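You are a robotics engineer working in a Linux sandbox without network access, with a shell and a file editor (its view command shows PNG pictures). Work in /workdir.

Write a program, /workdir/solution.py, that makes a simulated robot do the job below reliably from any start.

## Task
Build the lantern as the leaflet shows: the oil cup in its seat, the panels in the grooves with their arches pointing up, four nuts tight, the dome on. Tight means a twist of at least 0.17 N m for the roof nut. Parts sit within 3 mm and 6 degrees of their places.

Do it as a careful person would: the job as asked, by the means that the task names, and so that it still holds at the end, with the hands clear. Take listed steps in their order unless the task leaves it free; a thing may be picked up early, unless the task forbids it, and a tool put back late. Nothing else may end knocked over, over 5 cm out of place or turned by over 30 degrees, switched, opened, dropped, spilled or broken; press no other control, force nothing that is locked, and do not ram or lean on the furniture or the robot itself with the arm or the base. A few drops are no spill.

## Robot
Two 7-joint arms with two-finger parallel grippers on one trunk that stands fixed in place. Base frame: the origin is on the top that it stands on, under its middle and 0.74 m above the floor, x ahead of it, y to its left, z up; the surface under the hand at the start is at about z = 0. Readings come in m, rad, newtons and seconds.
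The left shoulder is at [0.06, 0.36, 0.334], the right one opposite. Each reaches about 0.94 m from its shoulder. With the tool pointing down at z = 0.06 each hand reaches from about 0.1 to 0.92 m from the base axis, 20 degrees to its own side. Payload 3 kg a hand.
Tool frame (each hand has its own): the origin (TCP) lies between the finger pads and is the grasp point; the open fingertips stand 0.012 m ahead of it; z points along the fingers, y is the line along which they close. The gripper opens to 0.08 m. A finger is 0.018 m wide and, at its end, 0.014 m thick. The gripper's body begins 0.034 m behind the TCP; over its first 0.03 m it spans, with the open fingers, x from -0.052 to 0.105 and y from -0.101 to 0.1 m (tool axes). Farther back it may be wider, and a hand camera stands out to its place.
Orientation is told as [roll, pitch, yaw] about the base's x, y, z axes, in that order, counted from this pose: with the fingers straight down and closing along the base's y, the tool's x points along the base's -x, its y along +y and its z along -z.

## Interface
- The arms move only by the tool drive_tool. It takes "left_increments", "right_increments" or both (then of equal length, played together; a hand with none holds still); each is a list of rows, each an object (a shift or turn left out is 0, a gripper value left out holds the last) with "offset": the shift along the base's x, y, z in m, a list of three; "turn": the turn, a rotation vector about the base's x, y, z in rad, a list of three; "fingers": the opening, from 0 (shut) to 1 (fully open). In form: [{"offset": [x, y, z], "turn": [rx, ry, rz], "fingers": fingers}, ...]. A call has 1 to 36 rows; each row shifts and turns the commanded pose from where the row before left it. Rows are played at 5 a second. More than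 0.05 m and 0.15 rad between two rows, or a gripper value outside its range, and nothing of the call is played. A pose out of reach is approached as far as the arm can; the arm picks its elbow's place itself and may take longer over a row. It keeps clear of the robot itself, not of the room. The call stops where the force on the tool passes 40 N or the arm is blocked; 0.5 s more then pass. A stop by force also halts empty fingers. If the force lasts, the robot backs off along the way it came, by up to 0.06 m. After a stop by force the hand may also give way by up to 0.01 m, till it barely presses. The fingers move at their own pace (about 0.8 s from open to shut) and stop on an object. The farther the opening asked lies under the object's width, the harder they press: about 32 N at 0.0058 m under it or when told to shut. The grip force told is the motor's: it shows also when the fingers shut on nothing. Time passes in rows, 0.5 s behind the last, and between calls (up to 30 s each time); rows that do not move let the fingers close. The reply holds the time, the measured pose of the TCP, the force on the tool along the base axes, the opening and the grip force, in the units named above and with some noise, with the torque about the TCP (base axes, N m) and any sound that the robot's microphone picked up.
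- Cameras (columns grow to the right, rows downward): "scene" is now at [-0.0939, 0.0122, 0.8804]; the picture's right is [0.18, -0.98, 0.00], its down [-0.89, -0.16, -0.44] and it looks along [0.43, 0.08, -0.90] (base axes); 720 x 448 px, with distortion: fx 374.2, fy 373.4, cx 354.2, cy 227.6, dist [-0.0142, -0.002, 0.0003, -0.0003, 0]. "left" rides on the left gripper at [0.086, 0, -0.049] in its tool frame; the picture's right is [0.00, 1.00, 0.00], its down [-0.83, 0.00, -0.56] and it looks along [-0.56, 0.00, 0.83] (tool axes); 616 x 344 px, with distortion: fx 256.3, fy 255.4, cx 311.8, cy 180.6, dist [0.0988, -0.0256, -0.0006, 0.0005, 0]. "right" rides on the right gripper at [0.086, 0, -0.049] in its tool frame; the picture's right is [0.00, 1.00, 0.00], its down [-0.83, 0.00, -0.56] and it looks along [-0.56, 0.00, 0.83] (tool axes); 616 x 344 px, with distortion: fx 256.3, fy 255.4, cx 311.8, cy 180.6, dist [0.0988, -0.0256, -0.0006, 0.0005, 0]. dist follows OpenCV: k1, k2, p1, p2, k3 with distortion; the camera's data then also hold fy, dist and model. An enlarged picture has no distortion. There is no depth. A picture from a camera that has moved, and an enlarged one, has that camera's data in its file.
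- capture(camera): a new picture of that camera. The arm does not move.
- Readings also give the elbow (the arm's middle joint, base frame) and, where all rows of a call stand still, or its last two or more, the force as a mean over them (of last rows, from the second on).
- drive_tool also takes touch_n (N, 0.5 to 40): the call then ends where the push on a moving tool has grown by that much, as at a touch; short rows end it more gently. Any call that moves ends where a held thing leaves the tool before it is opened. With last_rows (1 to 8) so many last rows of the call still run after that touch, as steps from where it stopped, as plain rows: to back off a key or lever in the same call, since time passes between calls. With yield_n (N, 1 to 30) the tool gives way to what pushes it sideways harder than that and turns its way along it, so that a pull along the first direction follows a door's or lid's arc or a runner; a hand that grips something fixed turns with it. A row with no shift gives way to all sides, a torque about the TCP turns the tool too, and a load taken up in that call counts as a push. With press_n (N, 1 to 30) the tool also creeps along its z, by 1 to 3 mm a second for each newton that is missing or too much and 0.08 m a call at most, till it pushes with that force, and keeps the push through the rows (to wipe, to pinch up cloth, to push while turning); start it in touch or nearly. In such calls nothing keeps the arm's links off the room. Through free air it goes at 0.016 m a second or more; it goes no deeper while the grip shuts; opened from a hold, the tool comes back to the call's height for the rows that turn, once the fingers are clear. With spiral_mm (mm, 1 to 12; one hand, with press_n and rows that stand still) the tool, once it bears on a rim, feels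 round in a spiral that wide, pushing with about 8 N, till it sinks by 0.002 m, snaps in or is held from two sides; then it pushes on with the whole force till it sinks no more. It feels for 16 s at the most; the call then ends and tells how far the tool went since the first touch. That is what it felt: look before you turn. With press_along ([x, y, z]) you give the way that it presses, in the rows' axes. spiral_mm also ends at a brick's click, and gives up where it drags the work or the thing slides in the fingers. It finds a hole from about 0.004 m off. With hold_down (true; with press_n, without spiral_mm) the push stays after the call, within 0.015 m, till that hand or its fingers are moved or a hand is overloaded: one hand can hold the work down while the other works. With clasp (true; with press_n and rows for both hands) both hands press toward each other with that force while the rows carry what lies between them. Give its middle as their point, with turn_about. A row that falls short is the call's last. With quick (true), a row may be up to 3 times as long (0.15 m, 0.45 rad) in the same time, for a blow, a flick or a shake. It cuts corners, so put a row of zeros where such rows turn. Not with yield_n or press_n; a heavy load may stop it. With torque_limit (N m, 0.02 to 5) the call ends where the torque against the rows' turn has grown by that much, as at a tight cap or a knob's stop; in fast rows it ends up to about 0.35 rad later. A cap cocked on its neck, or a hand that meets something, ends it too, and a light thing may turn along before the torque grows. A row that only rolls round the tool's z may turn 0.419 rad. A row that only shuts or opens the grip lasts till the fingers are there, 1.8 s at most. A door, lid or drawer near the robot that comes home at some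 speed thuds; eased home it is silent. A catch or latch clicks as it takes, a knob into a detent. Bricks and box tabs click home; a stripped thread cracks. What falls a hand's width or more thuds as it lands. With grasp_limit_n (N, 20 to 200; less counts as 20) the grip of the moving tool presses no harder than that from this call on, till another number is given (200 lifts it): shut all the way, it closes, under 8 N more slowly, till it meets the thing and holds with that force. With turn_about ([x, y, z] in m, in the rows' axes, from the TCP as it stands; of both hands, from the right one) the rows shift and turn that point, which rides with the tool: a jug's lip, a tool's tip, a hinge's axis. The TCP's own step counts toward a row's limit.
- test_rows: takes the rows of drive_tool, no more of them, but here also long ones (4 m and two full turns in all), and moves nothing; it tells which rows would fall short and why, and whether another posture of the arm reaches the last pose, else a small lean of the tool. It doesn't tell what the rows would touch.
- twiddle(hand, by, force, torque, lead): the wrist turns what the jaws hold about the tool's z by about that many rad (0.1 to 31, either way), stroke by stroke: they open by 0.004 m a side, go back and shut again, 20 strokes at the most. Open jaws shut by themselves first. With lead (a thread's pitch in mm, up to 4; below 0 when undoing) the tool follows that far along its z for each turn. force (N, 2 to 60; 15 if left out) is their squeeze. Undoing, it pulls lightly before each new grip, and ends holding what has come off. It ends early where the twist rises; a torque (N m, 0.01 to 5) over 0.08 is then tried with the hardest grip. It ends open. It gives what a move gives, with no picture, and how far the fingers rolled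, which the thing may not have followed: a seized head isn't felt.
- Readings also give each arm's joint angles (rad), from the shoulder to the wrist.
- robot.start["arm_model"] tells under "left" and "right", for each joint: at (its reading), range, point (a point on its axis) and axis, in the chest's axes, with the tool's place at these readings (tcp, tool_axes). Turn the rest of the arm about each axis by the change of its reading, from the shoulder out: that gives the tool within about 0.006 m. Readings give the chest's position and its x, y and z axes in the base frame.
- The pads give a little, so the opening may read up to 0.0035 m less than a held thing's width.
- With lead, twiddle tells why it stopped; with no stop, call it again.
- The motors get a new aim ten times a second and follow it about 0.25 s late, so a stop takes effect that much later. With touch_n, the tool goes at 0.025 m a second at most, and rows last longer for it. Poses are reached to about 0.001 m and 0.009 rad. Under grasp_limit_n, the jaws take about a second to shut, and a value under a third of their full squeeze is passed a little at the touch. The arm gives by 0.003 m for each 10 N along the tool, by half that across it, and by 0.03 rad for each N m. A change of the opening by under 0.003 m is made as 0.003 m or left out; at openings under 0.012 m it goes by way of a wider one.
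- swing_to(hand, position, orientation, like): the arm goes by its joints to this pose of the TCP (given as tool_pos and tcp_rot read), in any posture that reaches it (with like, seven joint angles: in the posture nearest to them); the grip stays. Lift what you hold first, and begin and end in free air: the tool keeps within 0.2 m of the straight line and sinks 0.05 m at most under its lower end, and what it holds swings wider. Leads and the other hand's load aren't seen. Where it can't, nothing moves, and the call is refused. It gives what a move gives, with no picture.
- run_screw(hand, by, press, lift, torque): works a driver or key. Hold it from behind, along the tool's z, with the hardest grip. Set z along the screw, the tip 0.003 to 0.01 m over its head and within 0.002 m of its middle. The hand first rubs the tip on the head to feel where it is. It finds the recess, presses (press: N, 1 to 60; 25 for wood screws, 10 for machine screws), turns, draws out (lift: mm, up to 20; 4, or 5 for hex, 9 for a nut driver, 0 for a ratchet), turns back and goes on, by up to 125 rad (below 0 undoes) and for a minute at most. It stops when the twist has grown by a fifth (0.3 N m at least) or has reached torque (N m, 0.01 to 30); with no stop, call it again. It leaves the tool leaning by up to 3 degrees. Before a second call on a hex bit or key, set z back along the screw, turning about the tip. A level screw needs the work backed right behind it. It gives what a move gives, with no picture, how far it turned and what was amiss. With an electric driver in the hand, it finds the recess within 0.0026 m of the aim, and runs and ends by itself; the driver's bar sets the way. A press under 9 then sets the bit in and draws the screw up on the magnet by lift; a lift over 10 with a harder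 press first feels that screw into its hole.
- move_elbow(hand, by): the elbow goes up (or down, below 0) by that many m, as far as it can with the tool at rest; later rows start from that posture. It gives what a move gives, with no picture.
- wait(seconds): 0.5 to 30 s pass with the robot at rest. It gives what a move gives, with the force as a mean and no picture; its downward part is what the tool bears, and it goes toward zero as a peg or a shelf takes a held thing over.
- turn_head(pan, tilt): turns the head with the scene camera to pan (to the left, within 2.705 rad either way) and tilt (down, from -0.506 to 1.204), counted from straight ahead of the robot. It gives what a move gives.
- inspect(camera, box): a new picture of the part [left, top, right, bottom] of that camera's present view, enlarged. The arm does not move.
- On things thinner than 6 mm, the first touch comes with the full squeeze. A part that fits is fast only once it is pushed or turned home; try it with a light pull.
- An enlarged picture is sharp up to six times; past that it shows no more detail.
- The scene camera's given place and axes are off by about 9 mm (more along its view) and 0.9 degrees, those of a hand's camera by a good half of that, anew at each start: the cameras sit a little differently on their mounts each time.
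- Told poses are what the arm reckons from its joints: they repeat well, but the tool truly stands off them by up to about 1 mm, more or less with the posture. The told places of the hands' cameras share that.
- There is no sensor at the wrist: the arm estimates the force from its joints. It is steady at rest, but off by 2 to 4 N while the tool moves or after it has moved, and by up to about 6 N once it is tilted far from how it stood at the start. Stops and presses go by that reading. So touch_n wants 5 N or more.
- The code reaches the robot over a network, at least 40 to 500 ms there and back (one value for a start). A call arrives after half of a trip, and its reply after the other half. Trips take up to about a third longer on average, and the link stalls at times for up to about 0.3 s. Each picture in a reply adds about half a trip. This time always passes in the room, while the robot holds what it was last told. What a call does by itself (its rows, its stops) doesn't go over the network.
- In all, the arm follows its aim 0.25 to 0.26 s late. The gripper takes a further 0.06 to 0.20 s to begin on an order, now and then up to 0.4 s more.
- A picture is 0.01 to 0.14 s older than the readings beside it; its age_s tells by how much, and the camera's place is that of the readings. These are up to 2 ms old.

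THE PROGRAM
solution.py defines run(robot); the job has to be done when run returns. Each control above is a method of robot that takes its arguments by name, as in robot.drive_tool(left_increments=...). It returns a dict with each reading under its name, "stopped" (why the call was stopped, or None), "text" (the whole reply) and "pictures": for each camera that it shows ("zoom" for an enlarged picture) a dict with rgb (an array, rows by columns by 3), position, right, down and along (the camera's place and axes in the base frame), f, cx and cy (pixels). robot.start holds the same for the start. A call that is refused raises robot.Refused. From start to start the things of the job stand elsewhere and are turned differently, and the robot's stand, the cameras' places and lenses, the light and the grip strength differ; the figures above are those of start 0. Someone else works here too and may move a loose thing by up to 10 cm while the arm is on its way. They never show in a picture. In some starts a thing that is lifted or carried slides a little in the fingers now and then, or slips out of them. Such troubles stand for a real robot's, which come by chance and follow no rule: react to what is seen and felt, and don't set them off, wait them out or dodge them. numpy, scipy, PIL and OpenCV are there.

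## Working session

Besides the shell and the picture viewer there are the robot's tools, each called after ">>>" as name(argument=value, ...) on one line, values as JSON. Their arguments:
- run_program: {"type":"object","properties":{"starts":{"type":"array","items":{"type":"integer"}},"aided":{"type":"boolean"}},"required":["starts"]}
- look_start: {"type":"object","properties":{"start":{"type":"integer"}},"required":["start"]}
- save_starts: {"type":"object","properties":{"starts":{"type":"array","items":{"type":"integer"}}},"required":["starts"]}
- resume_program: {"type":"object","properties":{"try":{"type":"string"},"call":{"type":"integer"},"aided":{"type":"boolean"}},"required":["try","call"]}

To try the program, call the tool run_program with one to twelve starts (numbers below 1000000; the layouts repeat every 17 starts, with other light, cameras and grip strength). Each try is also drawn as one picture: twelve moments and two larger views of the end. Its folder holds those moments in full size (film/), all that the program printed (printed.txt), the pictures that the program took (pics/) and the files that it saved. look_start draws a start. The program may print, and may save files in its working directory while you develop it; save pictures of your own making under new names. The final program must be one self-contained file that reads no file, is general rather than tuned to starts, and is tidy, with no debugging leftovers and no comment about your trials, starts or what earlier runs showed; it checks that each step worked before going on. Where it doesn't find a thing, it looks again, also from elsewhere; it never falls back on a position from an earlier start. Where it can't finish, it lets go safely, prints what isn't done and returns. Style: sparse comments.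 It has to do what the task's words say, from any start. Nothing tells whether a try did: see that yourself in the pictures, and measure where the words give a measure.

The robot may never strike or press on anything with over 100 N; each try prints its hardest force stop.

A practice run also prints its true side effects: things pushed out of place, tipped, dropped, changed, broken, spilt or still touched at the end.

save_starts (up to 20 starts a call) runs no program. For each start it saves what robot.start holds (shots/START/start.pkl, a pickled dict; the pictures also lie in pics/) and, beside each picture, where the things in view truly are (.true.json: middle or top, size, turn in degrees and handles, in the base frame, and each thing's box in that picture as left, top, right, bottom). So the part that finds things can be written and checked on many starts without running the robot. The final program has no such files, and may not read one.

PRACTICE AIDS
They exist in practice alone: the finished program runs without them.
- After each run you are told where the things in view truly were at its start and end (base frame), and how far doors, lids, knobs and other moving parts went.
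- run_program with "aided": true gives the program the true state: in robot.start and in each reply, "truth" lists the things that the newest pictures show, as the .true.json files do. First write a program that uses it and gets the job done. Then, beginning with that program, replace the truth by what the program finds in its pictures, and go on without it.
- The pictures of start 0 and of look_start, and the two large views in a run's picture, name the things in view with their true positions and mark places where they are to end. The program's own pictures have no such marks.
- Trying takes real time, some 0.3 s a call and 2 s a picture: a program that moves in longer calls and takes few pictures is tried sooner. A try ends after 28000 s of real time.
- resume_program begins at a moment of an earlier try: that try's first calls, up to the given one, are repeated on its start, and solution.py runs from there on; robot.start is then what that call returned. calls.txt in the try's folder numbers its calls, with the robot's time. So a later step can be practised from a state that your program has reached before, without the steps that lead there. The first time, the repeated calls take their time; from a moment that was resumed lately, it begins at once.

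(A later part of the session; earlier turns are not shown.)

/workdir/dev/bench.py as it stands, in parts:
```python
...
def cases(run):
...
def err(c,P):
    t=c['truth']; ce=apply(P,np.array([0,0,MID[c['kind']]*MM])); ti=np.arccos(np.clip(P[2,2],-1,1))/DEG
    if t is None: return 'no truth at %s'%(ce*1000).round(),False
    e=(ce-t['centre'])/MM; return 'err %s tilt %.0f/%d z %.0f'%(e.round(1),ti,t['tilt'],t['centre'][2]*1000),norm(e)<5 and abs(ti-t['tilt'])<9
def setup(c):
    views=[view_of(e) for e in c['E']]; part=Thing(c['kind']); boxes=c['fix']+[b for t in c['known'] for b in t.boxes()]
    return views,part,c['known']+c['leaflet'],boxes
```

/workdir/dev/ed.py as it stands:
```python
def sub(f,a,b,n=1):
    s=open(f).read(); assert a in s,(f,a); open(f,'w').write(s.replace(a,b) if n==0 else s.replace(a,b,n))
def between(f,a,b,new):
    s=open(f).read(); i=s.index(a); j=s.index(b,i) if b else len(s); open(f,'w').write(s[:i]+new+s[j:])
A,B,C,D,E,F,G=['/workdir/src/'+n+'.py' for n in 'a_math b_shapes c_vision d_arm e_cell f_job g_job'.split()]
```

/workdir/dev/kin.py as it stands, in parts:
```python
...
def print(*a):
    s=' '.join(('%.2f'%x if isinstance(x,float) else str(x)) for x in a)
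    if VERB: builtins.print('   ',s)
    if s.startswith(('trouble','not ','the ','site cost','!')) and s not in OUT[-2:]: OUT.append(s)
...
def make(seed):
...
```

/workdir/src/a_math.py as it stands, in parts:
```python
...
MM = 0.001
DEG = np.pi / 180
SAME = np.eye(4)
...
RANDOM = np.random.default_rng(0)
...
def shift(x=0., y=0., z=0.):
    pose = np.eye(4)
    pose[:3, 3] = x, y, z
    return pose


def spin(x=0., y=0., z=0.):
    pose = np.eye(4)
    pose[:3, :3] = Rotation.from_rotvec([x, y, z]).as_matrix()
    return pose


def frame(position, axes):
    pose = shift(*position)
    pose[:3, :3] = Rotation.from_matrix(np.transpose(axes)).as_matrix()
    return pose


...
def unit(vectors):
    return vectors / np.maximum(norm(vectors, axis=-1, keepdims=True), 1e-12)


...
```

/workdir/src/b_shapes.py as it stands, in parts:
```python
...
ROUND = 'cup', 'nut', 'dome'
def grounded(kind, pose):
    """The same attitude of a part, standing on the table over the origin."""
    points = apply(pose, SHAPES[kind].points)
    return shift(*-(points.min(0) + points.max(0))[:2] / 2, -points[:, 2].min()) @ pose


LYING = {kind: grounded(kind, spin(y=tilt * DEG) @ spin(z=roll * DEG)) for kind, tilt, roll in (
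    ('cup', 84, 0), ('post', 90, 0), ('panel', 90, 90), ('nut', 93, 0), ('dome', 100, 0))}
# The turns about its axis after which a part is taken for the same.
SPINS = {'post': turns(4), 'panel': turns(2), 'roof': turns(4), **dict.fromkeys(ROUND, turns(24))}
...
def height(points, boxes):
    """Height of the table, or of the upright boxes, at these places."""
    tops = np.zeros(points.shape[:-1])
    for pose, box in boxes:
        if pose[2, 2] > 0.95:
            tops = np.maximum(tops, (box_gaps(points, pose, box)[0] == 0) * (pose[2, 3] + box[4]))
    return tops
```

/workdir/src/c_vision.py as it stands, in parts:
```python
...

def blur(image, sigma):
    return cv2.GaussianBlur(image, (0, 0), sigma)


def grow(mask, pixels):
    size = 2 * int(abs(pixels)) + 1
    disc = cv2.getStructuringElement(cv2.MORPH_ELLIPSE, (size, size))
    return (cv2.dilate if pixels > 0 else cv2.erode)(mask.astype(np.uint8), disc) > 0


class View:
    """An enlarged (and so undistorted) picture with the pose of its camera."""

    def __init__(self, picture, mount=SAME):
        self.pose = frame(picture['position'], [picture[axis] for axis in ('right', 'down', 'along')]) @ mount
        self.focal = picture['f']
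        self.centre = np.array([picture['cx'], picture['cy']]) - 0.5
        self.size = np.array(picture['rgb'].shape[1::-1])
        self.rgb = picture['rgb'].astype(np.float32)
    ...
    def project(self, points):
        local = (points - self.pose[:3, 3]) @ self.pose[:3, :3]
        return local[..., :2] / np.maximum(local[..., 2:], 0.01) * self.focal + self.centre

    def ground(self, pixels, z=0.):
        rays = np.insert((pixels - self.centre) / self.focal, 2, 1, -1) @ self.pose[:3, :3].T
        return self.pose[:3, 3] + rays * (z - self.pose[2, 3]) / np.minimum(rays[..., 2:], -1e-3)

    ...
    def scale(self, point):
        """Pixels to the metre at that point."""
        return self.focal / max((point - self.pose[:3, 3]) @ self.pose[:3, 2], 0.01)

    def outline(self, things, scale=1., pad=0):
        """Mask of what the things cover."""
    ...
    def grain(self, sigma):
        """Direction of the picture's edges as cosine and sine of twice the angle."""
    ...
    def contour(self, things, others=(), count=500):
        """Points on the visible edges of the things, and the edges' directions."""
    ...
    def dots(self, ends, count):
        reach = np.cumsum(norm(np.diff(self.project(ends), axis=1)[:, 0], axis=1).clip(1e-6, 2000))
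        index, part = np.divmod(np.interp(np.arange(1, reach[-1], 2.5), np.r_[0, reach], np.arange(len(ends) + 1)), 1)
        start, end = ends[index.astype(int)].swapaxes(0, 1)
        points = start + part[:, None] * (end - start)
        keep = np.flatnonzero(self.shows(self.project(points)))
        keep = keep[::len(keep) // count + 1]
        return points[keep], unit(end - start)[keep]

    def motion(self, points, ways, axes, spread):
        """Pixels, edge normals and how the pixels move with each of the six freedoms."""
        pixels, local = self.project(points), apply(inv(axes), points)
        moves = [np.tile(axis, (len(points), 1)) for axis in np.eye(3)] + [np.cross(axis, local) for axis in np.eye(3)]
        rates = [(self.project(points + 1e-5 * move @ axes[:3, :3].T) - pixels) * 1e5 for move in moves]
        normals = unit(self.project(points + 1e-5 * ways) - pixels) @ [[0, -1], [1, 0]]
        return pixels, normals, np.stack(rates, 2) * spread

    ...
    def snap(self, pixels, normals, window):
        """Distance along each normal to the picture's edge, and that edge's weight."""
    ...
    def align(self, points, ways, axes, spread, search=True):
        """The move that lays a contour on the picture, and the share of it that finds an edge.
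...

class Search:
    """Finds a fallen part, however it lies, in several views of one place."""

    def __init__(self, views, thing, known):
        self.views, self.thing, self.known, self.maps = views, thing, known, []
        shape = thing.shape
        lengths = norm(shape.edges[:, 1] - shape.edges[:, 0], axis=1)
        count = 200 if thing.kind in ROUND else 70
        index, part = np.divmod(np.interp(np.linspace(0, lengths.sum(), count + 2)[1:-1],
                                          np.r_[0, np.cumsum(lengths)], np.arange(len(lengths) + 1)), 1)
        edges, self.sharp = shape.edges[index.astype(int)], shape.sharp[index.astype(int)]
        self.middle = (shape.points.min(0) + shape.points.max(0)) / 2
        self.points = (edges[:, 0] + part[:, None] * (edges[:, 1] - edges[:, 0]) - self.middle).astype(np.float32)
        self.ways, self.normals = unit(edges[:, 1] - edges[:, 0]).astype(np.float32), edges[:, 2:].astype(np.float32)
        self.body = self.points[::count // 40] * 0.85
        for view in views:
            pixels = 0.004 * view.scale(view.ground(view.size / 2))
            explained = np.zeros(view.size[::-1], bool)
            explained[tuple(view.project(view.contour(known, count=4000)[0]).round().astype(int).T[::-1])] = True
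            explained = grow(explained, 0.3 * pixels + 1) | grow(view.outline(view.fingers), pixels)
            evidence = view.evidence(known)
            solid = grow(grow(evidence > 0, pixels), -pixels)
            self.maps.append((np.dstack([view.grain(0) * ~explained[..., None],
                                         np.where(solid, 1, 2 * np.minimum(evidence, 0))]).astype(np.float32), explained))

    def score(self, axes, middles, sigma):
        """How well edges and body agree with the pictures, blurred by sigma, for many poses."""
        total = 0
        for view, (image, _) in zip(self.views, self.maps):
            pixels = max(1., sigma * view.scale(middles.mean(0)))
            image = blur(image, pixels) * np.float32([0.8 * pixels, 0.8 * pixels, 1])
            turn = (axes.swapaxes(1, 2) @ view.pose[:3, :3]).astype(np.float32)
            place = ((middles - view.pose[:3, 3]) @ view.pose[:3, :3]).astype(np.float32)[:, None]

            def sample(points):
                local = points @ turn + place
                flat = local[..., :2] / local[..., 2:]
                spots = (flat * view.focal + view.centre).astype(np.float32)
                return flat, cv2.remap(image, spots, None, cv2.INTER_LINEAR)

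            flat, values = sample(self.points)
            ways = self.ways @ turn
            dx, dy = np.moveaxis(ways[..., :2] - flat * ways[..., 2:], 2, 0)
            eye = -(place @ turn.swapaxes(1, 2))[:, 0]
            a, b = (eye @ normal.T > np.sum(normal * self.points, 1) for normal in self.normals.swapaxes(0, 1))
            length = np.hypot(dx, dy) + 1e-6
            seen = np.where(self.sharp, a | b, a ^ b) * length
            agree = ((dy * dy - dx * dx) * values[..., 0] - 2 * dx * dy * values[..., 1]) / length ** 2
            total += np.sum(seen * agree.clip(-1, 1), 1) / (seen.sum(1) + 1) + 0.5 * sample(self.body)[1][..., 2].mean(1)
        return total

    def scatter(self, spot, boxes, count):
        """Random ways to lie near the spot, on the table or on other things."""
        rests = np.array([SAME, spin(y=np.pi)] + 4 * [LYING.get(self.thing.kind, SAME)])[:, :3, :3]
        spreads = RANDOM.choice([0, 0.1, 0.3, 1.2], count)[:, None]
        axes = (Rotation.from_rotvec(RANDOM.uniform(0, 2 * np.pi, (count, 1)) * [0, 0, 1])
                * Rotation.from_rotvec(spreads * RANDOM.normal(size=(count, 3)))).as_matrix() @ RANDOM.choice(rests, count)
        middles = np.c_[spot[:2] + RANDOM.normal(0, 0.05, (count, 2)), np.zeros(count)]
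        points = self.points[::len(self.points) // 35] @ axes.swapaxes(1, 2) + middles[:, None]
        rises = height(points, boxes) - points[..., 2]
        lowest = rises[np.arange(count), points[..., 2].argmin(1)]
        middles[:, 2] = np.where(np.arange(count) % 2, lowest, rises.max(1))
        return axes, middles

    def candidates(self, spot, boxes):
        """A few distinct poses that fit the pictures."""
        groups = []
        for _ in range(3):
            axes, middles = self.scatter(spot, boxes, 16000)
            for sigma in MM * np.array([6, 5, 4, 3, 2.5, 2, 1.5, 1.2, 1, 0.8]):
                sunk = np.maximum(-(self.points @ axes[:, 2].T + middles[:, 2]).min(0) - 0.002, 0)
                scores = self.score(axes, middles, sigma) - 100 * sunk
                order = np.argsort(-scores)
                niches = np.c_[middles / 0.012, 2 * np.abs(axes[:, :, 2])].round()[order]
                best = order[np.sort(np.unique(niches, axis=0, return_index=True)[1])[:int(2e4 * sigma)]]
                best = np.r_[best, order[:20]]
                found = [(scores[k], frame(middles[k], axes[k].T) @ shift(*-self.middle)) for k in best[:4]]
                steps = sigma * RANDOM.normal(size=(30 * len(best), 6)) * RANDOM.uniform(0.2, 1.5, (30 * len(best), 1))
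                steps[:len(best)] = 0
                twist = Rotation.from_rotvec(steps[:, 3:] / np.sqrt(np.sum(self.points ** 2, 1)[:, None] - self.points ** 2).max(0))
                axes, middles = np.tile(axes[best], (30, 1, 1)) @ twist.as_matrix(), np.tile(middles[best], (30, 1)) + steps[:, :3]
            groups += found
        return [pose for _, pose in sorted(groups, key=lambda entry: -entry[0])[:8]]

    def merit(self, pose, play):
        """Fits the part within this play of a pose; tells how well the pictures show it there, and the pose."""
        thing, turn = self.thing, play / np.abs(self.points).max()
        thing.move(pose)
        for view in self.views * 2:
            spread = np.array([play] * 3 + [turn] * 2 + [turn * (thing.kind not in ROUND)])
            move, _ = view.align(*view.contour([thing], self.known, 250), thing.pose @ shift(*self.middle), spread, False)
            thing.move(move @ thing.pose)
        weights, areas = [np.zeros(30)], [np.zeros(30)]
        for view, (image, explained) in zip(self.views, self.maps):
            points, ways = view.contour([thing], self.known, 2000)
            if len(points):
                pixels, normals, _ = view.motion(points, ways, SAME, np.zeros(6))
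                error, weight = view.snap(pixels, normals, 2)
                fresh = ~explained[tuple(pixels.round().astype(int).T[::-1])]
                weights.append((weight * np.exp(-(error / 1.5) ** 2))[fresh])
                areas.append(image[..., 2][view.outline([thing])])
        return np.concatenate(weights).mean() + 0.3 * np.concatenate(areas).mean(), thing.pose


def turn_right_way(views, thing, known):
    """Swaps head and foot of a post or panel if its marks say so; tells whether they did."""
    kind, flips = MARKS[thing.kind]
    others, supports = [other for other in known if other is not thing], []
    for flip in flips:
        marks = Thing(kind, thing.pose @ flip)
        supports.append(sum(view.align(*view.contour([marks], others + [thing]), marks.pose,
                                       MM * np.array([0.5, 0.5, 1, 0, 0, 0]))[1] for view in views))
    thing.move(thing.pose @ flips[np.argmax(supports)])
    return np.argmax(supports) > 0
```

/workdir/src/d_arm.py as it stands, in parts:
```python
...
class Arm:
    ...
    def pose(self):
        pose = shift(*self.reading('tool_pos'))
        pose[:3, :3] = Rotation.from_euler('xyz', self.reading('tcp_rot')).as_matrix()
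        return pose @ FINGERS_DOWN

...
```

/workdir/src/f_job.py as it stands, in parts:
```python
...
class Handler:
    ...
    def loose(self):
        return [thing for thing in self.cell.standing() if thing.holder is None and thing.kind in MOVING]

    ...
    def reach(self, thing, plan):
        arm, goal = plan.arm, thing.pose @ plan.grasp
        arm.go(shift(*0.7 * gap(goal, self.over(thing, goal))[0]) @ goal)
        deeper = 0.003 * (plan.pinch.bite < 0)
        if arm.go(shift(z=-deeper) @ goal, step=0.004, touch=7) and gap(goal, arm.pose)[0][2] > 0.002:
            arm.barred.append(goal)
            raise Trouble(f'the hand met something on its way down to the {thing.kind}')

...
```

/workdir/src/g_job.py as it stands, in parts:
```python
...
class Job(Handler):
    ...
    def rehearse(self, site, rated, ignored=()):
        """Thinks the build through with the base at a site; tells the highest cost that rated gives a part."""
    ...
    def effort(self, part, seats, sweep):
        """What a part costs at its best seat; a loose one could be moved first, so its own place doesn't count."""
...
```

View /workdir/v/b.png

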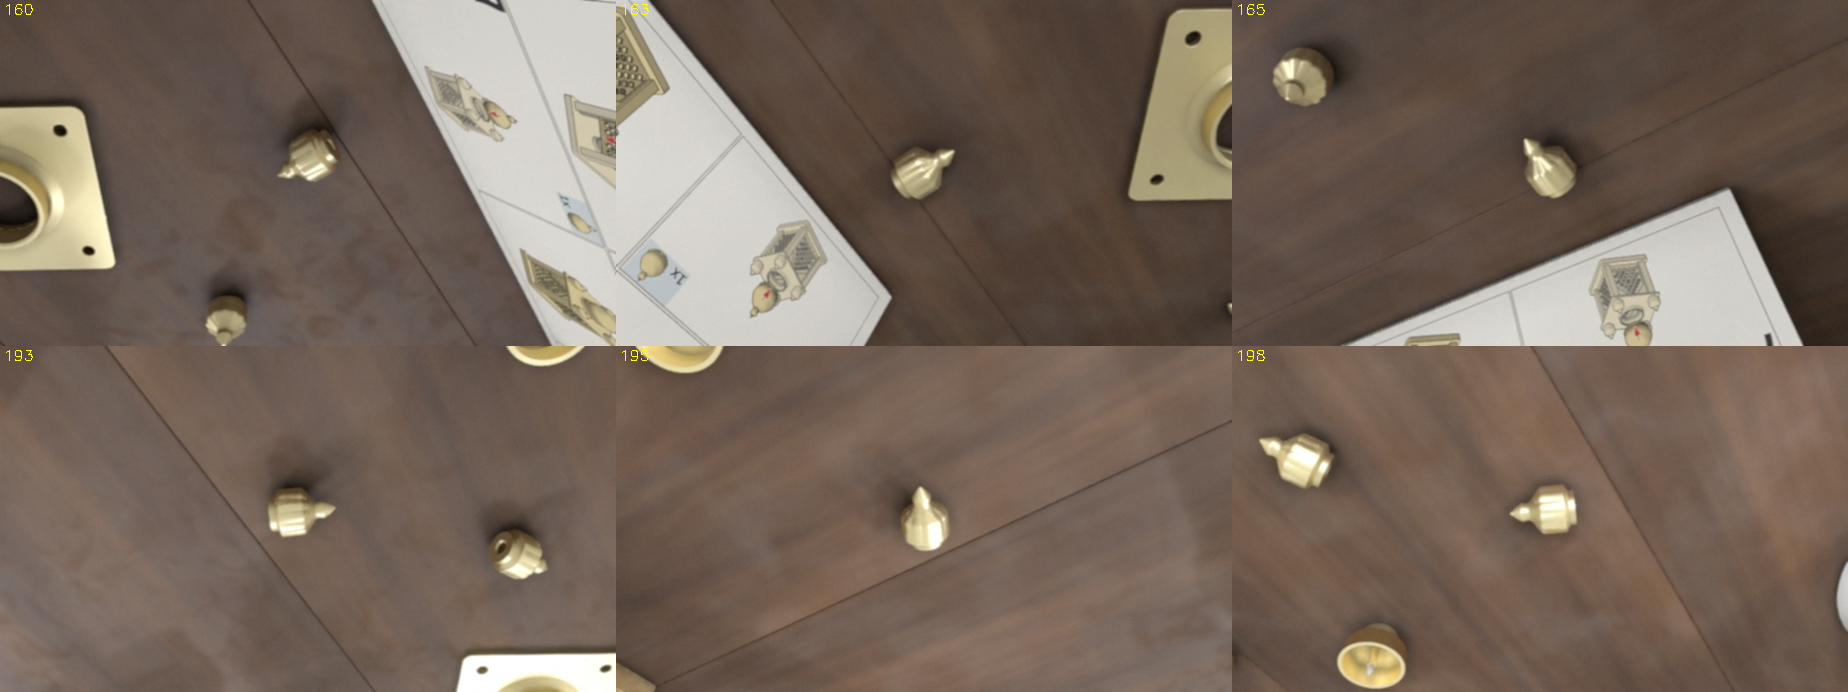

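```bash
cd /workdir; cat > /tmp/e.py <<'EOF'
exec(open('/workdir/dev/ed.py').read())
between(C,'class Search:','def turn_right_way','''class Search:
    """Finds a fallen part, however it lies, in several views of one place."""

    def __init__(self, views, thing, known):
        self.views, self.thing, self.known, self.maps = views, thing, known, []
        shape = thing.shape
        self.middle = (shape.points.min(0) + shape.points.max(0)) / 2
        self.sharp = shape.sharp & (thing.kind not in ('nut', 'dome'))
        lengths = norm(shape.edges[:, 1] - shape.edges[:, 0], axis=1)
        index, part = spread_over(lengths, 400 if thing.kind in ROUND else 80)
        edges, self.sharp = shape.edges[index].astype(np.float32), self.sharp[index]
        self.points = (edges[:, 0] + part[:, None] * (edges[:, 1] - edges[:, 0]) - self.middle).astype(np.float32)
        self.ways, self.normals = unit(edges[:, 1] - edges[:, 0]), edges[:, 2:]
        hull = ConvexHull(shape.points)
        corners = shape.points[hull.simplices] - self.middle
        index, _ = spread_over(norm(np.cross(*(corners[:, 1:] - corners[:, :1]).swapaxes(0, 1)), axis=1), 120)
        self.skin = np.einsum('nk,nkd->nd', RANDOM.dirichlet([1, 1, 1], len(index)), corners[index]).astype(np.float32)
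        self.facing, self.area = hull.equations[index, :3].astype(np.float32), hull.area / 4
        for view in views:
            pixels = 0.004 * view.scale(view.ground(view.size / 2))
            explained = np.zeros(view.size[::-1], bool)
            explained[tuple(view.project(view.contour(known, count=4000)[0]).round().astype(int).T[::-1])] = True
            explained = grow(explained, 0.3 * pixels + 1) | grow(view.outline(view.fingers), pixels)
            evidence = view.evidence(known)
            solid = grow(grow(evidence > 0, 0.6 * pixels), -0.6 * pixels)
            self.maps.append((np.dstack([view.grain(0) * ~explained[..., None],
                                         np.where(solid, 1, 1.5 * np.minimum(evidence, 0))]).astype(np.float32), explained))

    def score(self, axes, middles, sigma):
        """How well edges and body agree with the pictures, blurred by sigma, for many poses."""
        total, some = 0, slice(None, None, 1 + 2 * (sigma > 0.0045 and len(self.points) > 100))
        for view, (image, _) in zip(self.views, self.maps):
            pixels = max(1., sigma * view.scale(middles.mean(0)))
            turn = (axes.swapaxes(1, 2) @ view.pose[:3, :3]).astype(np.float32)
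            place = ((middles - view.pose[:3, 3]) @ view.pose[:3, :3]).astype(np.float32)[:, None]

            def sample(points, layers):
                local = points @ turn + place
                flat = local[..., :2] / local[..., 2:]
                spots = (flat * view.focal + view.centre).astype(np.float32)
                return flat, cv2.remap(layers, spots, None, cv2.INTER_LINEAR)

            points = self.points[some]
            flat, values = sample(points, blur(image[..., :2], pixels) * np.float32(0.8 * pixels))
            ways = self.ways[some] @ turn
            dx, dy = np.moveaxis(ways[..., :2] - flat * ways[..., 2:], 2, 0)
            eye = -(place @ turn.swapaxes(1, 2))[:, 0]
            a, b = (eye @ normal.T > np.sum(normal * points, 1) for normal in self.normals[some].swapaxes(0, 1))
            length = np.hypot(dx, dy) + 1e-6
            seen = np.where(self.sharp[some], a | b, a ^ b) * length
            agree = ((dy * dy - dx * dx) * values[..., 0] - 2 * dx * dy * values[..., 1]) / length ** 2
            total += np.sum(seen * agree.clip(-1, 1), 1) / (seen.sum(1) + 1)
            covered = sample(self.skin, blur(image[..., 2], 0.6 * pixels))[1]
            total += 2 * BODY * np.mean(covered * np.abs(unit(eye) @ self.facing.T), 1)
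        return total

    def scatter(self, spot, boxes, count):
        """Random ways to lie near the spot, on the table or on other things."""
        rests = np.array(RESTS[self.thing.kind])[:, :3, :3]
        spreads = RANDOM.choice([0, 0.1, 0.3, 1.2], count)[:, None]
        axes = (Rotation.from_rotvec(RANDOM.uniform(0, 2 * np.pi, (count, 1)) * [0, 0, 1])
                * Rotation.from_rotvec(spreads * RANDOM.normal(size=(count, 3)))).as_matrix() @ RANDOM.choice(rests, count)
        middles = np.c_[spot[:2] + RANDOM.normal(0, 0.05, (count, 2)), np.zeros(count)]
        points = self.skin[::3] @ axes.swapaxes(1, 2) + middles[:, None]
        rises = height(points, boxes) - points[..., 2]
        lowest = rises[np.arange(count), points[..., 2].argmin(1)]
        middles[:, 2] = np.where(np.arange(count) % 2, lowest, rises.max(1))
        return axes, middles

    def candidates(self, spot, boxes):
        """A few distinct poses that fit the pictures."""
        found, levers = [], np.sqrt(np.sum(self.points ** 2, 1)[:, None] - self.points ** 2).max(0)
        for _ in range(3):
            axes, middles = self.scatter(spot, boxes, 12000)
            for sigma in MM * np.array([6, 5, 4, 3, 2.5, 2, 1.5, 1.2, 1, 0.8]):
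                sunk = np.maximum(-(self.points @ axes[:, 2].T + middles[:, 2]).min(0) - 0.002, 0)
                order = np.argsort(100 * sunk - self.score(axes, middles, sigma))
                niches = np.c_[middles / 0.012, 1.5 * axes[:, :, 2]].round()[order]
                best = order[np.sort(np.unique(niches, axis=0, return_index=True)[1])[:int(1.5e4 * sigma)]]
                leaders = [frame(middles[k], axes[k].T) @ shift(*-self.middle) for k in best[:4]]
                best = np.tile(np.r_[best, order[:15]], (30, 1))
                steps = sigma * RANDOM.normal(size=(*best.shape, 6)) * RANDOM.uniform(0.2, 1.5, (*best.shape, 1))
                steps[0] = 0
                best, steps = best.ravel(), steps.reshape(-1, 6)
                axes = axes[best] @ Rotation.from_rotvec(steps[:, 3:] / levers).as_matrix()
                middles = middles[best] + steps[:, :3]
            found += leaders
        return found

    def merit(self, pose, play):
        """Fits the part within this play of a pose; tells how well the pictures show it there, and the pose."""
        thing, turn = self.thing, play / np.abs(self.points).max()
        thing.move(pose)
        for view in self.views * 2:
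            spread = np.array([play] * 3 + [turn] * 2 + [turn * (thing.kind not in ROUND)])
            move, _ = view.align(*view.contour([thing], self.known, 250), thing.pose @ shift(*self.middle), spread, False)
            thing.move(move @ thing.pose)
        weights, covered, union = [np.zeros(30)], 0, 30
        for view, (image, explained) in zip(self.views, self.maps):
            points, ways = view.contour([thing], self.known, 2000)
            if len(points):
                pixels, normals, _ = view.motion(points, ways, SAME, np.zeros(6))
                error, weight = view.snap(pixels, normals, 2)
                fresh = ~explained[tuple(pixels.round().astype(int).T[::-1])]
                weights.append((weight * np.exp(-(error / 1.5) ** 2))[fresh])
                mask = view.outline([thing])
                near = grow(mask, 0.008 * view.scale(thing.pose[:3, 3]))
                covered += image[..., 2][mask].sum()
                union += np.sum(mask | near & (image[..., 2] > 0))
        self.parts = np.concatenate(weights).mean(), covered / union
        return np.concatenate(weights).mean() + 0.5 * covered / union, thing.pose


''')
sub(C,'''        reach = np.cumsum(norm(np.diff(self.project(ends), axis=1)[:, 0], axis=1).clip(1e-6, 2000))
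        index, part = np.divmod(np.interp(np.arange(1, reach[-1], 2.5), np.r_[0, reach], np.arange(len(ends) + 1)), 1)
        start, end = ends[index.astype(int)].swapaxes(0, 1)
''','''        lengths = norm(np.diff(self.project(ends), axis=1)[:, 0], axis=1).clip(1e-6, 2000)
        index, part = spread_over(lengths, int(lengths.sum() / 2.5))
        start, end = ends[index].swapaxes(0, 1)
''')
sub(C,'''class View:''','''def spread_over(sizes, count):
    """Even samples of pieces of these sizes: each one's piece, and how far along it it lies."""
    marks = (np.arange(count) + 0.5) * sizes.sum() / max(count, 1)
    index, part = np.divmod(np.interp(marks, np.r_[0, np.cumsum(sizes)], np.arange(len(sizes) + 1)), 1)
    return index.astype(int), part


class View:''')
sub(C,'def blur(','BODY = 1.\n\n\ndef blur(')
sub(B,'''# The turns about its axis after''','''RESTS = {kind: [grounded(kind, spin(y=tilt * DEG)) for tilt in tilts] + [LYING[kind]] * (kind in LYING) for kind, tilts in (
    ('cup', (0, 180)), ('post', ()), ('panel', ()), ('roof', (0, 180, 160)), ('nut', (0, 123)), ('dome', (0,)))}
# The turns about its axis after''')
EOF
python3 /tmp/e.py
cat > dev/b1.py <<'EOF'
exec(open('/workdir/dev/bench.py').read())
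import multiprocessing as mp
for a in sys.argv[1:]:
    if '=' in a: exec(a)
CS=[c for a in sys.argv[1:] if '=' not in a for k,c in enumerate(cases('runs/'+a.split(':')[0])) if ':' not in a or str(k) in a.split(':')[1].split(',')]
def one(k):
    c=CS[k]; views,part,known,boxes=setup(c); t=time.time(); s=Search(views,part,known)
    R=[]
    for P in s.candidates(c['spot'],boxes):
        m,Q=s.merit(P,.002); R.append((m,s.parts,*err(c,Q)))
    R.sort(key=lambda r:-r[0]); good=[r for r in R if r[3]]; bad=[r for r in R if not r[3]]
    f=lambda r:'%.2f (%.2f %.2f) %s'%(r[0],*r[1],r[2])
    print(c['run'][5:],c['ids'][0],c['kind'],'OK ' if R[0][3] else 'BAD','%.0fs'%(time.time()-t),len(good),'good',f(good[0]) if good else '-','| bad',f(bad[0]) if bad else '-',flush=True)
with mp.Pool(2) as p: p.map(one,range(len(CS)),1)
EOF
python3 dev/b1.py 032_start1 032_start3 032_start5 2>&1 | cut -c1-200
```

```text
Traceback (most recent call last):
  File "/workdir/dev/b1.py", line 1, in <module>
    exec(open('/workdir/dev/bench.py').read())
    ~~~~^^^^^^^^^^^^^^^^^^^^^^^^^^^^^^^^^^^^^^
  File "<string>", line 2, in <module>
  File "<string>", line 2, in <module>
  File "/workdir/src/b_shapes.py", line 105, in <module>
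    RESTS = {kind: [grounded(kind, spin(y=tilt * DEG)) for tilt in tilts] + [LYING[kind]] * (kind in LYING) for kind, tilts in (
                                                                             ~~~~~^^^^^^
KeyError: 'roof'
```

```bash
cd /workdir; cat > /tmp/e.py <<'EOF'
exec(open('/workdir/dev/ed.py').read())
between(B,'LYING = {kind','# The turns about its axis after','''# The attitudes that a part can rest in on the table; the first is the one it is laid down in.
RESTS = {kind: [grounded(kind, spin(y=tilt * DEG) @ spin(z=(kind == 'panel') * np.pi / 2)) for tilt in tilts]
         for kind, tilts in (('cup', (84, 0, 180)), ('post', (90,)), ('panel', (90,)), ('roof', (0, 180, 160)),
                             ('nut', (93, 0, 123)), ('dome', (100, 0)))}
LYING = {kind: rests[0] for kind, rests in RESTS.items() if kind != 'roof'}
''')
EOF
python3 /tmp/e.py; python3 dev/b1.py 032_start1 032_start3 032_start5 2>&1 | cut -c1-200
```

```text
032_start1 66 roof OK  8s 12 good 0.91 (0.55 0.72) err [-1.7 -0.9 -1.2] tilt 0/0 z 9 | bad -
032_start1 96 roof OK  9s 12 good 0.91 (0.55 0.73) err [-1.5 -1.4 -1.4] tilt 0/0 z 9 | bad -
032_start1 160 nut OK  9s 5 good 0.89 (0.49 0.81) err [-0.9 -0.9  1.3] tilt 94/93 z 12 | bad 0.81 (0.42 0.79) err [-1.  -0.1  2.4] tilt 83/93 z 12
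032_start1 193 nut OK  9s 6 good 0.90 (0.49 0.83) err [-0.   0.2  1.6] tilt 90/90 z 12 | bad 0.81 (0.41 0.80) err [-0.8  1.2  0.9] tilt 100/90 z 12
032_start1 217 nut OK  11s 6 good 0.91 (0.49 0.83) err [-0.3  0.2  1.4] tilt 90/90 z 12 | bad 0.76 (0.41 0.71) err [-1.6  1.7  2.8] tilt 72/90 z 12
032_start1 241 nut OK  10s 7 good 0.85 (0.46 0.78) err [-0.3 -0.1  1.4] tilt 90/90 z 12 | bad 0.76 (0.42 0.68) err [-2.4  1.4 -0. ] tilt 102/90 z 12
032_start1 266 nut OK  12s 6 good 0.91 (0.48 0.85) err [0.1 0.7 1.3] tilt 92/90 z 12 | bad 0.76 (0.37 0.80) err [-0.9  0.7  1.4] tilt 104/90 z 12
032_start1 292 nut OK  12s 7 good 0.91 (0.48 0.86) err [0.  0.6 1.6] tilt 91/90 z 12 | bad 0.78 (0.41 0.74) err [-2.3  0.8 -0.2] tilt 103/90 z 12
032_start1 316 nut OK  11s 7 good 0.88 (0.47 0.81) err [-0.2  0.   1.3] tilt 90/90 z 12 | bad 0.76 (0.37 0.77) err [-1.   1.5  0.8] tilt 104/90 z 12
032_start1 340 nut OK  10s 7 good 0.90 (0.48 0.83) err [-0.2  0.1  1.2] tilt 90/90 z 12 | bad 0.78 (0.43 0.71) err [-2.   1.6 -0.3] tilt 100/90 z 12
032_start3 576 nut OK  11s 8 good 0.97 (0.56 0.82) err [-2.1 -0.6 -0.9] tilt 124/123 z 11 | bad 0.83 (0.45 0.77) err [-2.  -0.1  0.4] tilt 109/123 z 11
032_start3 124 nut OK  13s 8 good 0.96 (0.55 0.82) err [-2.4 -0.8 -0.9] tilt 124/123 z 11 | bad 0.86 (0.49 0.75) err [-2.3 -0.2  0.8] tilt 108/123 z 11
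032_start3 599 nut OK  10s 9 good 1.02 (0.59 0.84) err [-2.1 -0.6 -0.8] tilt 124/123 z 11 | bad 0.86 (0.48 0.76) err [-2.  -0.2  0.7] tilt 108/123 z 11
032_start3 736 nut BAD 11s 0 good - | bad 0.38 (0.32 0.12) err [ 36.7 -91.2   0.3] tilt 12/123 z 120
032_start3 743 nut BAD 11s 0 good - | bad 0.47 (0.36 0.22) err [-29.4 -96.5 -90.9] tilt 142/123 z 120
032_start3 750 nut BAD 10s 0 good - | bad 0.51 (0.41 0.21) err [-14.8 -87.  -96.4] tilt 31/123 z 120
032_start3 757 nut BAD 12s 0 good - | bad 0.48 (0.39 0.17) err [-40.3 -74.5   4.1] tilt 10/123 z 120
032_start3 793 nut BAD 12s 0 good - | bad 0.36 (0.32 0.07) err [ -36.   -79.3 -108. ] tilt 84/123 z 120
032_start3 800 nut BAD 13s 0 good - | bad 0.42 (0.40 0.04) err [-35.4 -71.   -1.2] tilt 5/123 z 120
032_start3 830 nut BAD 13s 0 good - | bad 0.54 (0.35 0.40) err [ -29.   -56.3 -105.3] tilt 117/0 z 126
032_start5 380 panel BAD 9s 2 good 0.64 (0.53 0.23) err [-2.3  3.8  0.9] tilt 3/0 z 59 | bad 0.69 (0.58 0.23) err [-2.3  2.1  0.5] tilt 177/0 z 59
```

```bash
cd /workdir; python3 dev/kin.py -v 1 | cut -c1-160; python3 dev/map.py 0 1 2 3 4 5 6 7 8 9 10 11 12 13 14 15 16; cat dev/map.py
```

```text
    site cost inf
    site [-0.25 -0.32 -0.  ] 4.56 0.04 2
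    site [-0.23 -0.24 -0.  ] 4.57 0.33 2
    site [-0.17 -0.18 -0.  ] 4.58 0.23 2
    site [-0.31 -0.28 -0.  ] 4.27 0.21 3
    approach roof left 0.76 tilt 0 [0.42 0.05 0.  ]
    !moved roof [0.42 0.05]
    approach dome left 0.44 tilt 0 [0.5  0.17 0.  ]
    !moved dome [0.5  0.17]
    !drag [-17. -18.]
    approach base left 0.23 tilt 0 [0.61 0.32 0.  ]
    approach nut right 4.93 tilt 31 [0.1  0.1  0.01]
    !moved nut [0.1 0.1]
    approach nut right 4.57 tilt 31 [0.2  0.19 0.01]
    approach nut right 3.50 tilt 0 [ 0.47 -0.1   0.01]
    !moved nut [ 0.47 -0.1 ]
    approach nut right 5.21 tilt 31 [0.27 0.15 0.01]
    approach nut left 4.31 tilt 49 [0.23 0.07 0.01]
    approach nut right 5.03 tilt 49 [ 0.45 -0.03  0.01]
    approach cup right 0.10 tilt 0 [ 0.39  0.23 -0.  ]
    cup left [-0.  0. -4.] [0. 0. 0.]
    approach post left 1.83 tilt 24 [0.21 0.6  0.01]
    post left [-0.  0. -4.] [0. 0. 0.]
    approach post left 2.19 tilt 36 [0.22 0.55 0.01]
    post left [-0.  0. -4.] [0. 0. 0.]
    approach post left 3.03 tilt 46 [0.22 0.5  0.01]
    post left [-0.  0. -4.] [0. 0. 0.]
    approach post left 4.37 tilt 36 [0.23 0.45 0.01]
    !dear post 4.37
    post left [-0.  0. -4.] [0. 0. 0.]
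    approach panel right 1.70 tilt 12 [0.32 0.39 0.01]
    panel left [-0. -0. -4.] [0. 0. 0.]
    approach panel left 2.29 tilt 12 [0.36 0.41 0.01]
    panel left [-0. -0. -4.] [0. 0. 0.]
    approach panel left 1.71 tilt 12 [0.39 0.43 0.01]
    panel left [-0. -0. -4.] [0. 0. 0.]
    approach panel left 1.02 tilt 12 [0.43 0.45 0.01]
    panel left [-0.  0. -4.] [0. 0. 0.]
    approach roof left 0.46 tilt 0 [ 0.3  -0.04  0.  ]
    roof left [-0. -0. -4.] [0. 0. 0.]
    approach nut right 1.08 tilt 0 [0.22 0.06 0.  ]
    nut left [ 0. -0.  4.] [0. 0. 0.]
    twiddle twist
    approach nut left 0.97 tilt 0 [0.58 0.3  0.  ]
    nut left [0. 0. 4.] [0. 0. 0.]
    twiddle twist
    approach nut left 1.20 tilt 0 [0.6  0.08 0.  ]
    nut left [0. 0. 4.] [0. 0. 0.]
    twiddle twist
    approach nut left 1.08 tilt 0 [ 0.4 -0.3  0. ]
    nut left [-0. -0.  4.] [0. 0. 0.]
    twiddle twist
    approach dome left 0.03 tilt 0 [ 0.36 -0.18  0.  ]
    dome left [ 0.  0. -4.] [0. 0. 0.]
1 OK 98s 473 site cost inf | !moved roof [0.42 0.05] | !moved dome [0.5  0.17] | !drag [-17. -18.] | !moved nut [0.1 0.1] | !moved nut [ 0.47 -0.1 ] | !dear pos
exec(open('/workdir/dev/kin.py').read().split("if __name__=='__main__' and")[0])
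def plan_view(job,label=''):
    im=np.full((330,520,3),255,np.uint8); px=lambda P:np.c_[260-P[:,1]*400,320-P[:,0]*400].astype(np.int32); c=job.cell
    for pose,b in c.fixtures+c.columns:
        cv2.fillPoly(im,[px(apply(pose,np.c_[oblong(b[0],b[1],b[2]),np.zeros(len(oblong(b[0],b[1],b[2])))]))],(200,200,200))
    for t in c.standing(): cv2.fillConvexPoly(im,cv2.convexHull(px(cloud([t]))),{'base':(200,0,0),'nut':(0,0,220),'roof':(0,160,0),'post':(0,0,0),'panel':(0,0,0),'cup':(220,0,220)}.get(t.kind,(220,170,60)))
    for x in np.arange(.1,.8,.1):
        for y in np.arange(-.6,.61,.1): cv2.circle(im,tuple(px(np.array([[x,y]]))[0].tolist()),1+(abs(y)<.01),(120,120,120),-1)
    cv2.putText(im,str(label),(5,20),0,.6,(0,0,0)); return im
if 'map.py' in sys.argv[0]: sheet([plan_view(make(int(a))[0],a) for a in sys.argv[1:]],3)
```

View /workdir/v/a.png

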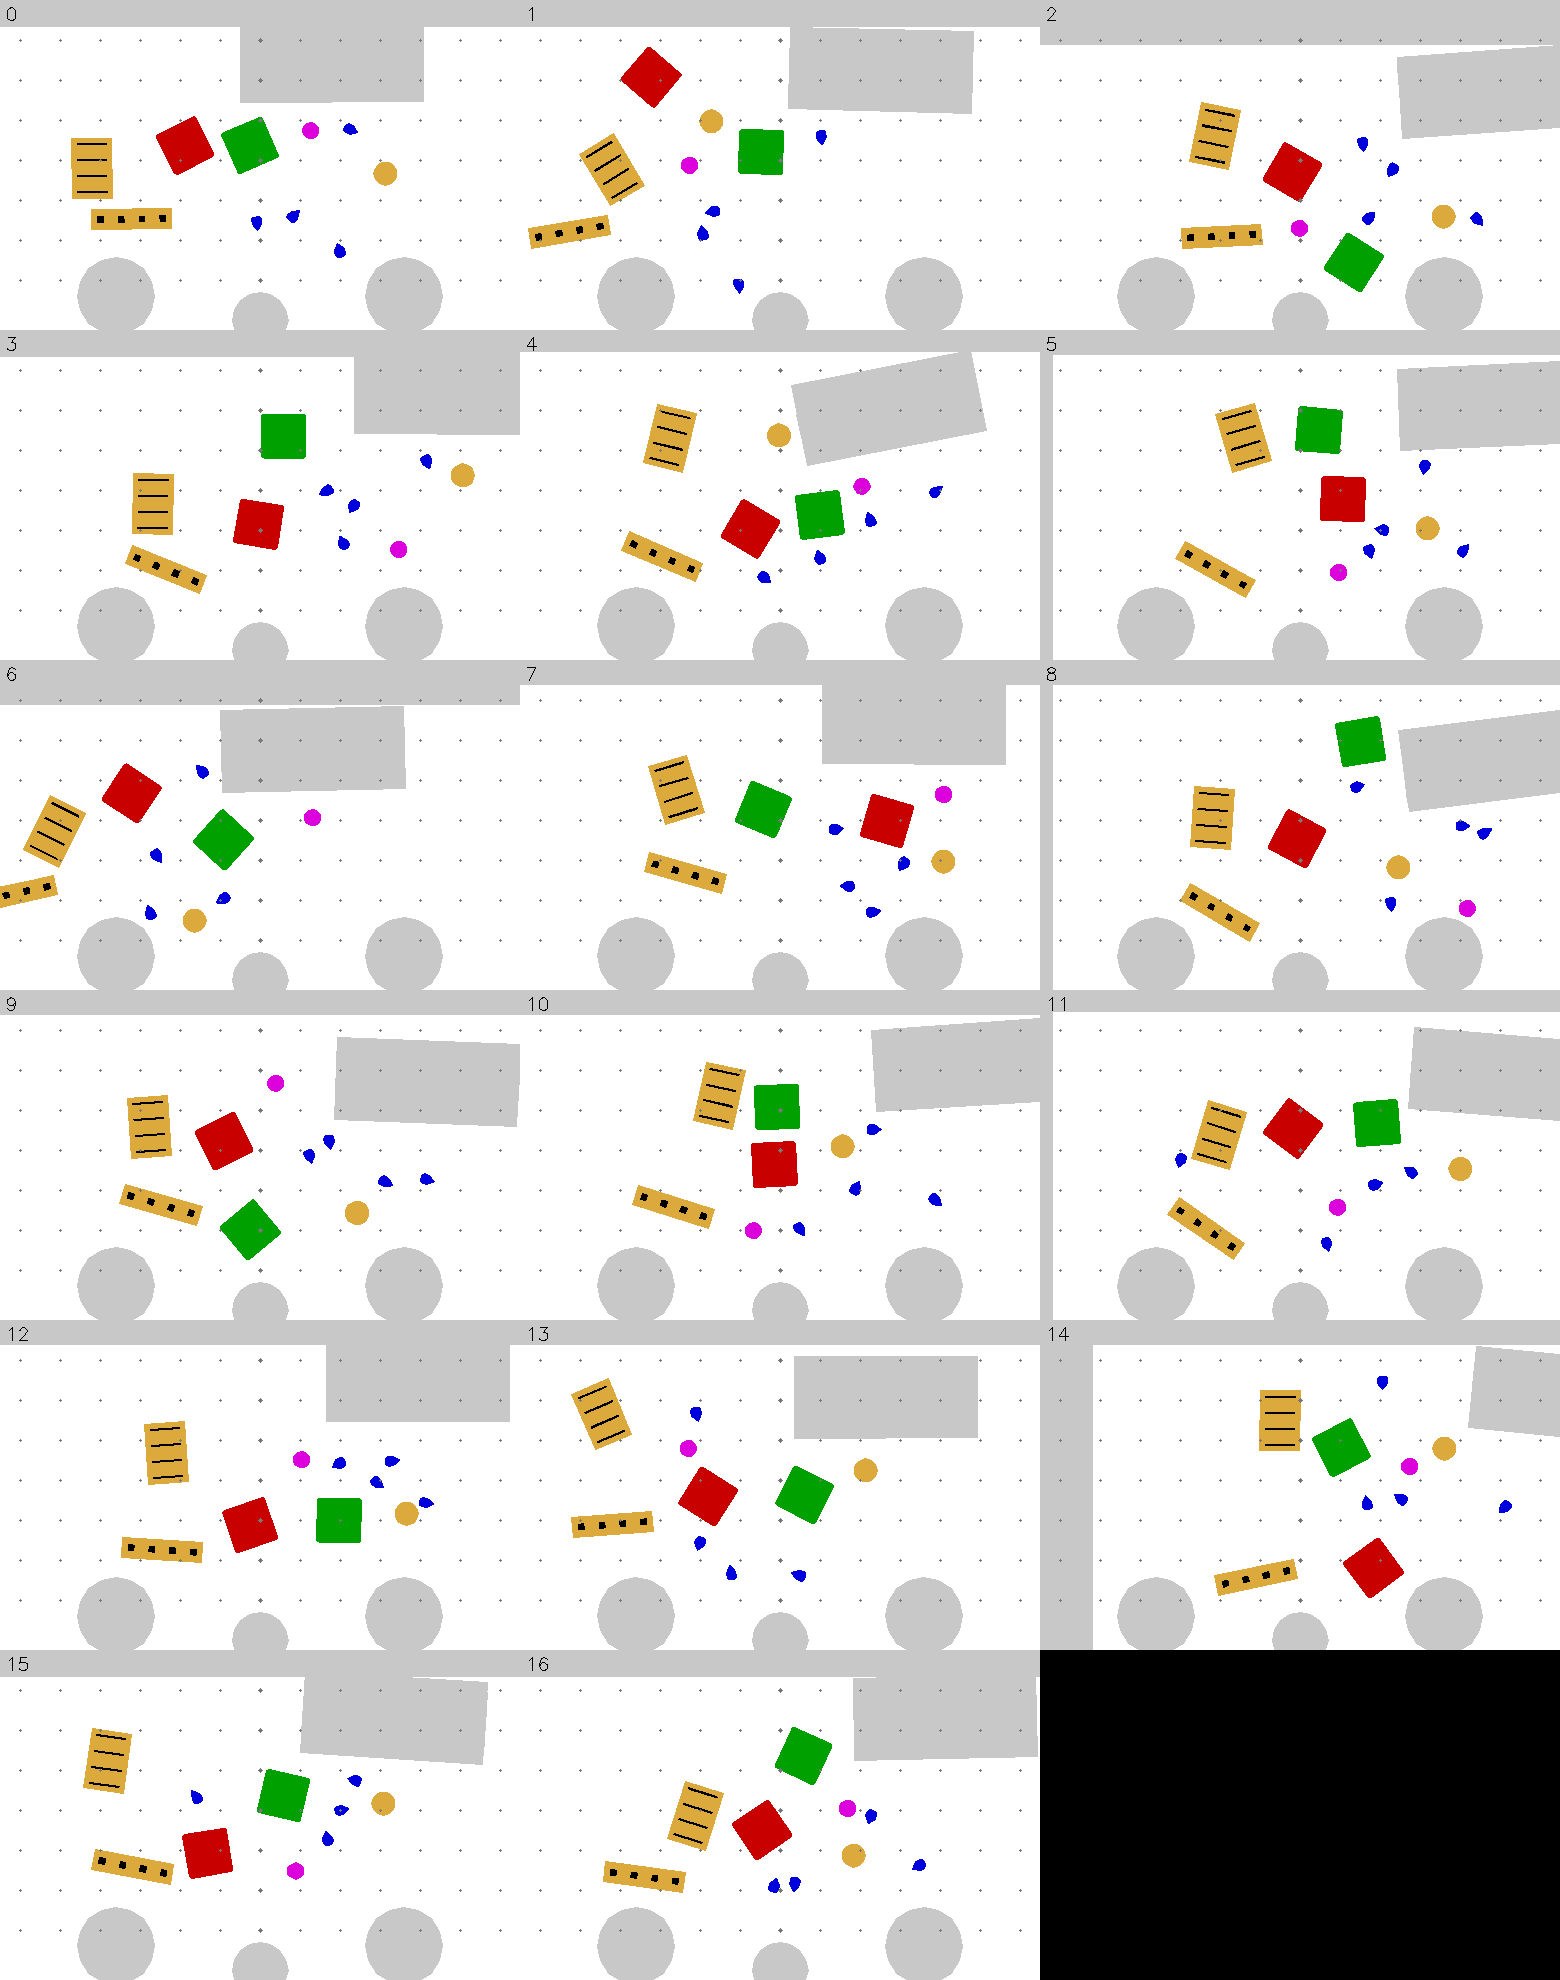

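```bash
cd /workdir; cat > /tmp/t.py <<'EOF'
import sys; sys.argv=['x']
exec(open('/workdir/dev/kin.py').read().split("if __name__=='__main__' and")[0])
import multiprocessing as mp
def one(seed):
    job,rg=make(seed); L=[]
    def rated(part,*g):
        p=job.effort(part,*g); L.append('%s %.1f%s'%(part.kind[:2],p.cost,p.arm.name[0] if p.arm else '')); return p._replace(cost=min(p.cost,9))
    job.rehearse(job.base.pose,rated,job.loose()); builtins.print(seed,' '.join(L),flush=True)
with mp.Pool(2) as p: p.map(one,list(range(17))+[1,1],1)
EOF
python3 /tmp/t.py
```

```text
1 cu 0.1 po 1.9l po 2.8l po 4.5l po 4.4l pa 3.1l pa 2.3l pa 1.9l pa 1.5l ro 0.3 nu 0.5 nu 0.5 nu 0.9 nu inf do 0.0
0 cu 0.1 po 3.1l po 2.1r po 1.7r po 0.8r pa 2.1r pa 2.4l pa 2.0l pa 1.4l ro 0.3 nu 0.5 nu 0.5 nu 0.5 nu 0.9 do 0.0
3 cu 0.3 po 1.9r po 1.7r po 1.7r po 2.4r pa 0.7r pa 0.7r pa 0.9r pa 0.9r ro 0.3 nu 0.5 nu 0.5 nu 0.8 nu 0.9 do 0.0
2 cu 0.1 po 1.7r po 0.8r po 0.9r po 1.4r pa 0.7l pa 0.7r pa 0.7r pa 0.5r ro 0.3 nu 0.5 nu 0.5 nu 0.5 nu 0.5 do 0.0
4 cu 0.1 po 1.9r po 2.2r po 1.5r po 1.4r pa 1.2r pa 1.1l pa 1.2l pa 1.4l ro 0.3 nu 0.5 nu 0.5 nu 0.9 nu 0.9 do 0.0
5 cu 0.1 po 1.5r po 1.6r po 1.2r po 2.3r pa 0.7l pa 0.7l pa 0.7l pa 0.5l ro 0.3 nu 0.5 nu 0.5 nu 0.5 nu 0.9 do 0.0
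6 cu 0.4 po 1.0l po 1.7l po 2.4l po 2.5l pa 1.8l pa 1.6l pa 1.4l pa 1.1l ro 0.4 nu 0.6 nu 0.7 nu 0.7 nu 0.7 do 0.0
7 cu 0.1 po 1.2r po 1.6r po 1.5r po 2.1r pa 1.3r pa 1.1l pa 1.0l pa 0.6l ro 0.3 nu 0.5 nu 0.5 nu 0.9 nu 1.0 do 0.0
8 cu 0.1 po 1.6r po 1.9r po 1.4r po 3.9l pa 0.7r pa 0.7r pa 0.7r pa 0.7r ro 0.3 nu 0.5 nu 0.5 nu 0.5 nu 0.6 do 0.0
9 cu 0.1 po 0.9r po 0.8r po 0.8r po 0.8r pa 0.7r pa 0.8r pa 1.0l pa 0.6l ro 0.3 nu 0.5 nu 0.5 nu 0.5 nu 0.7 do 0.0
10 cu 0.1 po 1.1r po 1.2r po 1.0r po 0.9r pa 0.7r pa 0.7l pa 0.7l pa 0.5r ro 0.3 nu 0.5 nu 0.5 nu 0.5 nu 0.6 do 0.0
11 cu 0.1 po 1.5r po 1.4r po 1.6r po 1.8r pa 0.7l pa 0.7r pa 0.7r pa 0.5r ro 0.3 nu 0.5 nu 0.5 nu 0.5 nu 0.5 do 0.0
13 cu 0.1 po 0.9r po 1.4r po 2.3r po 2.8l pa 1.3l pa 1.4l pa 1.4l pa 2.2l ro 0.3 nu 0.5 nu 0.5 nu 0.5 nu 0.9 do 0.0
12 cu 0.3 po 2.2r po 1.5r po 0.9r po 1.2r pa 0.8l pa 0.7r pa 0.8r pa 1.0r ro 0.3 nu 0.5 nu 0.8 nu 0.9 nu 1.2 do 0.0
14 cu 0.4 po 3.8r po 3.6l po 2.6l po 2.5l pa 0.7l pa 1.1l pa 1.2l pa inf ro 0.6 nu 0.5 nu 0.7 nu inf nu inf do 0.4
15 cu 0.1 po 2.4r po 1.9r po 2.1r po 1.4r pa 1.5l pa 1.5l pa 1.9l pa 1.8l ro 0.3 nu 0.5 nu 0.6 nu 0.7 nu 0.9 do 0.0
1 cu 0.1 po 1.9l po 2.8l po 4.5l po 4.4l pa 3.1l pa 2.3l pa 1.9l pa 1.5l ro 0.3 nu 0.5 nu 0.5 nu 0.9 nu inf do 0.0
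16 cu 0.1 po 3.0l po 2.4r po 2.6r po 1.9r pa 0.7r pa 0.7r pa 0.7r pa 0.5r ro 0.3 nu 0.5 nu 0.5 nu 0.7 nu 0.9 do 0.0
1 cu 0.1 po 1.9l po 2.8l po 4.5l po 4.4l pa 3.1l pa 2.3l pa 1.9l pa 1.5l ro 0.3 nu 0.5 nu 0.5 nu 0.9 nu inf do 0.0
```

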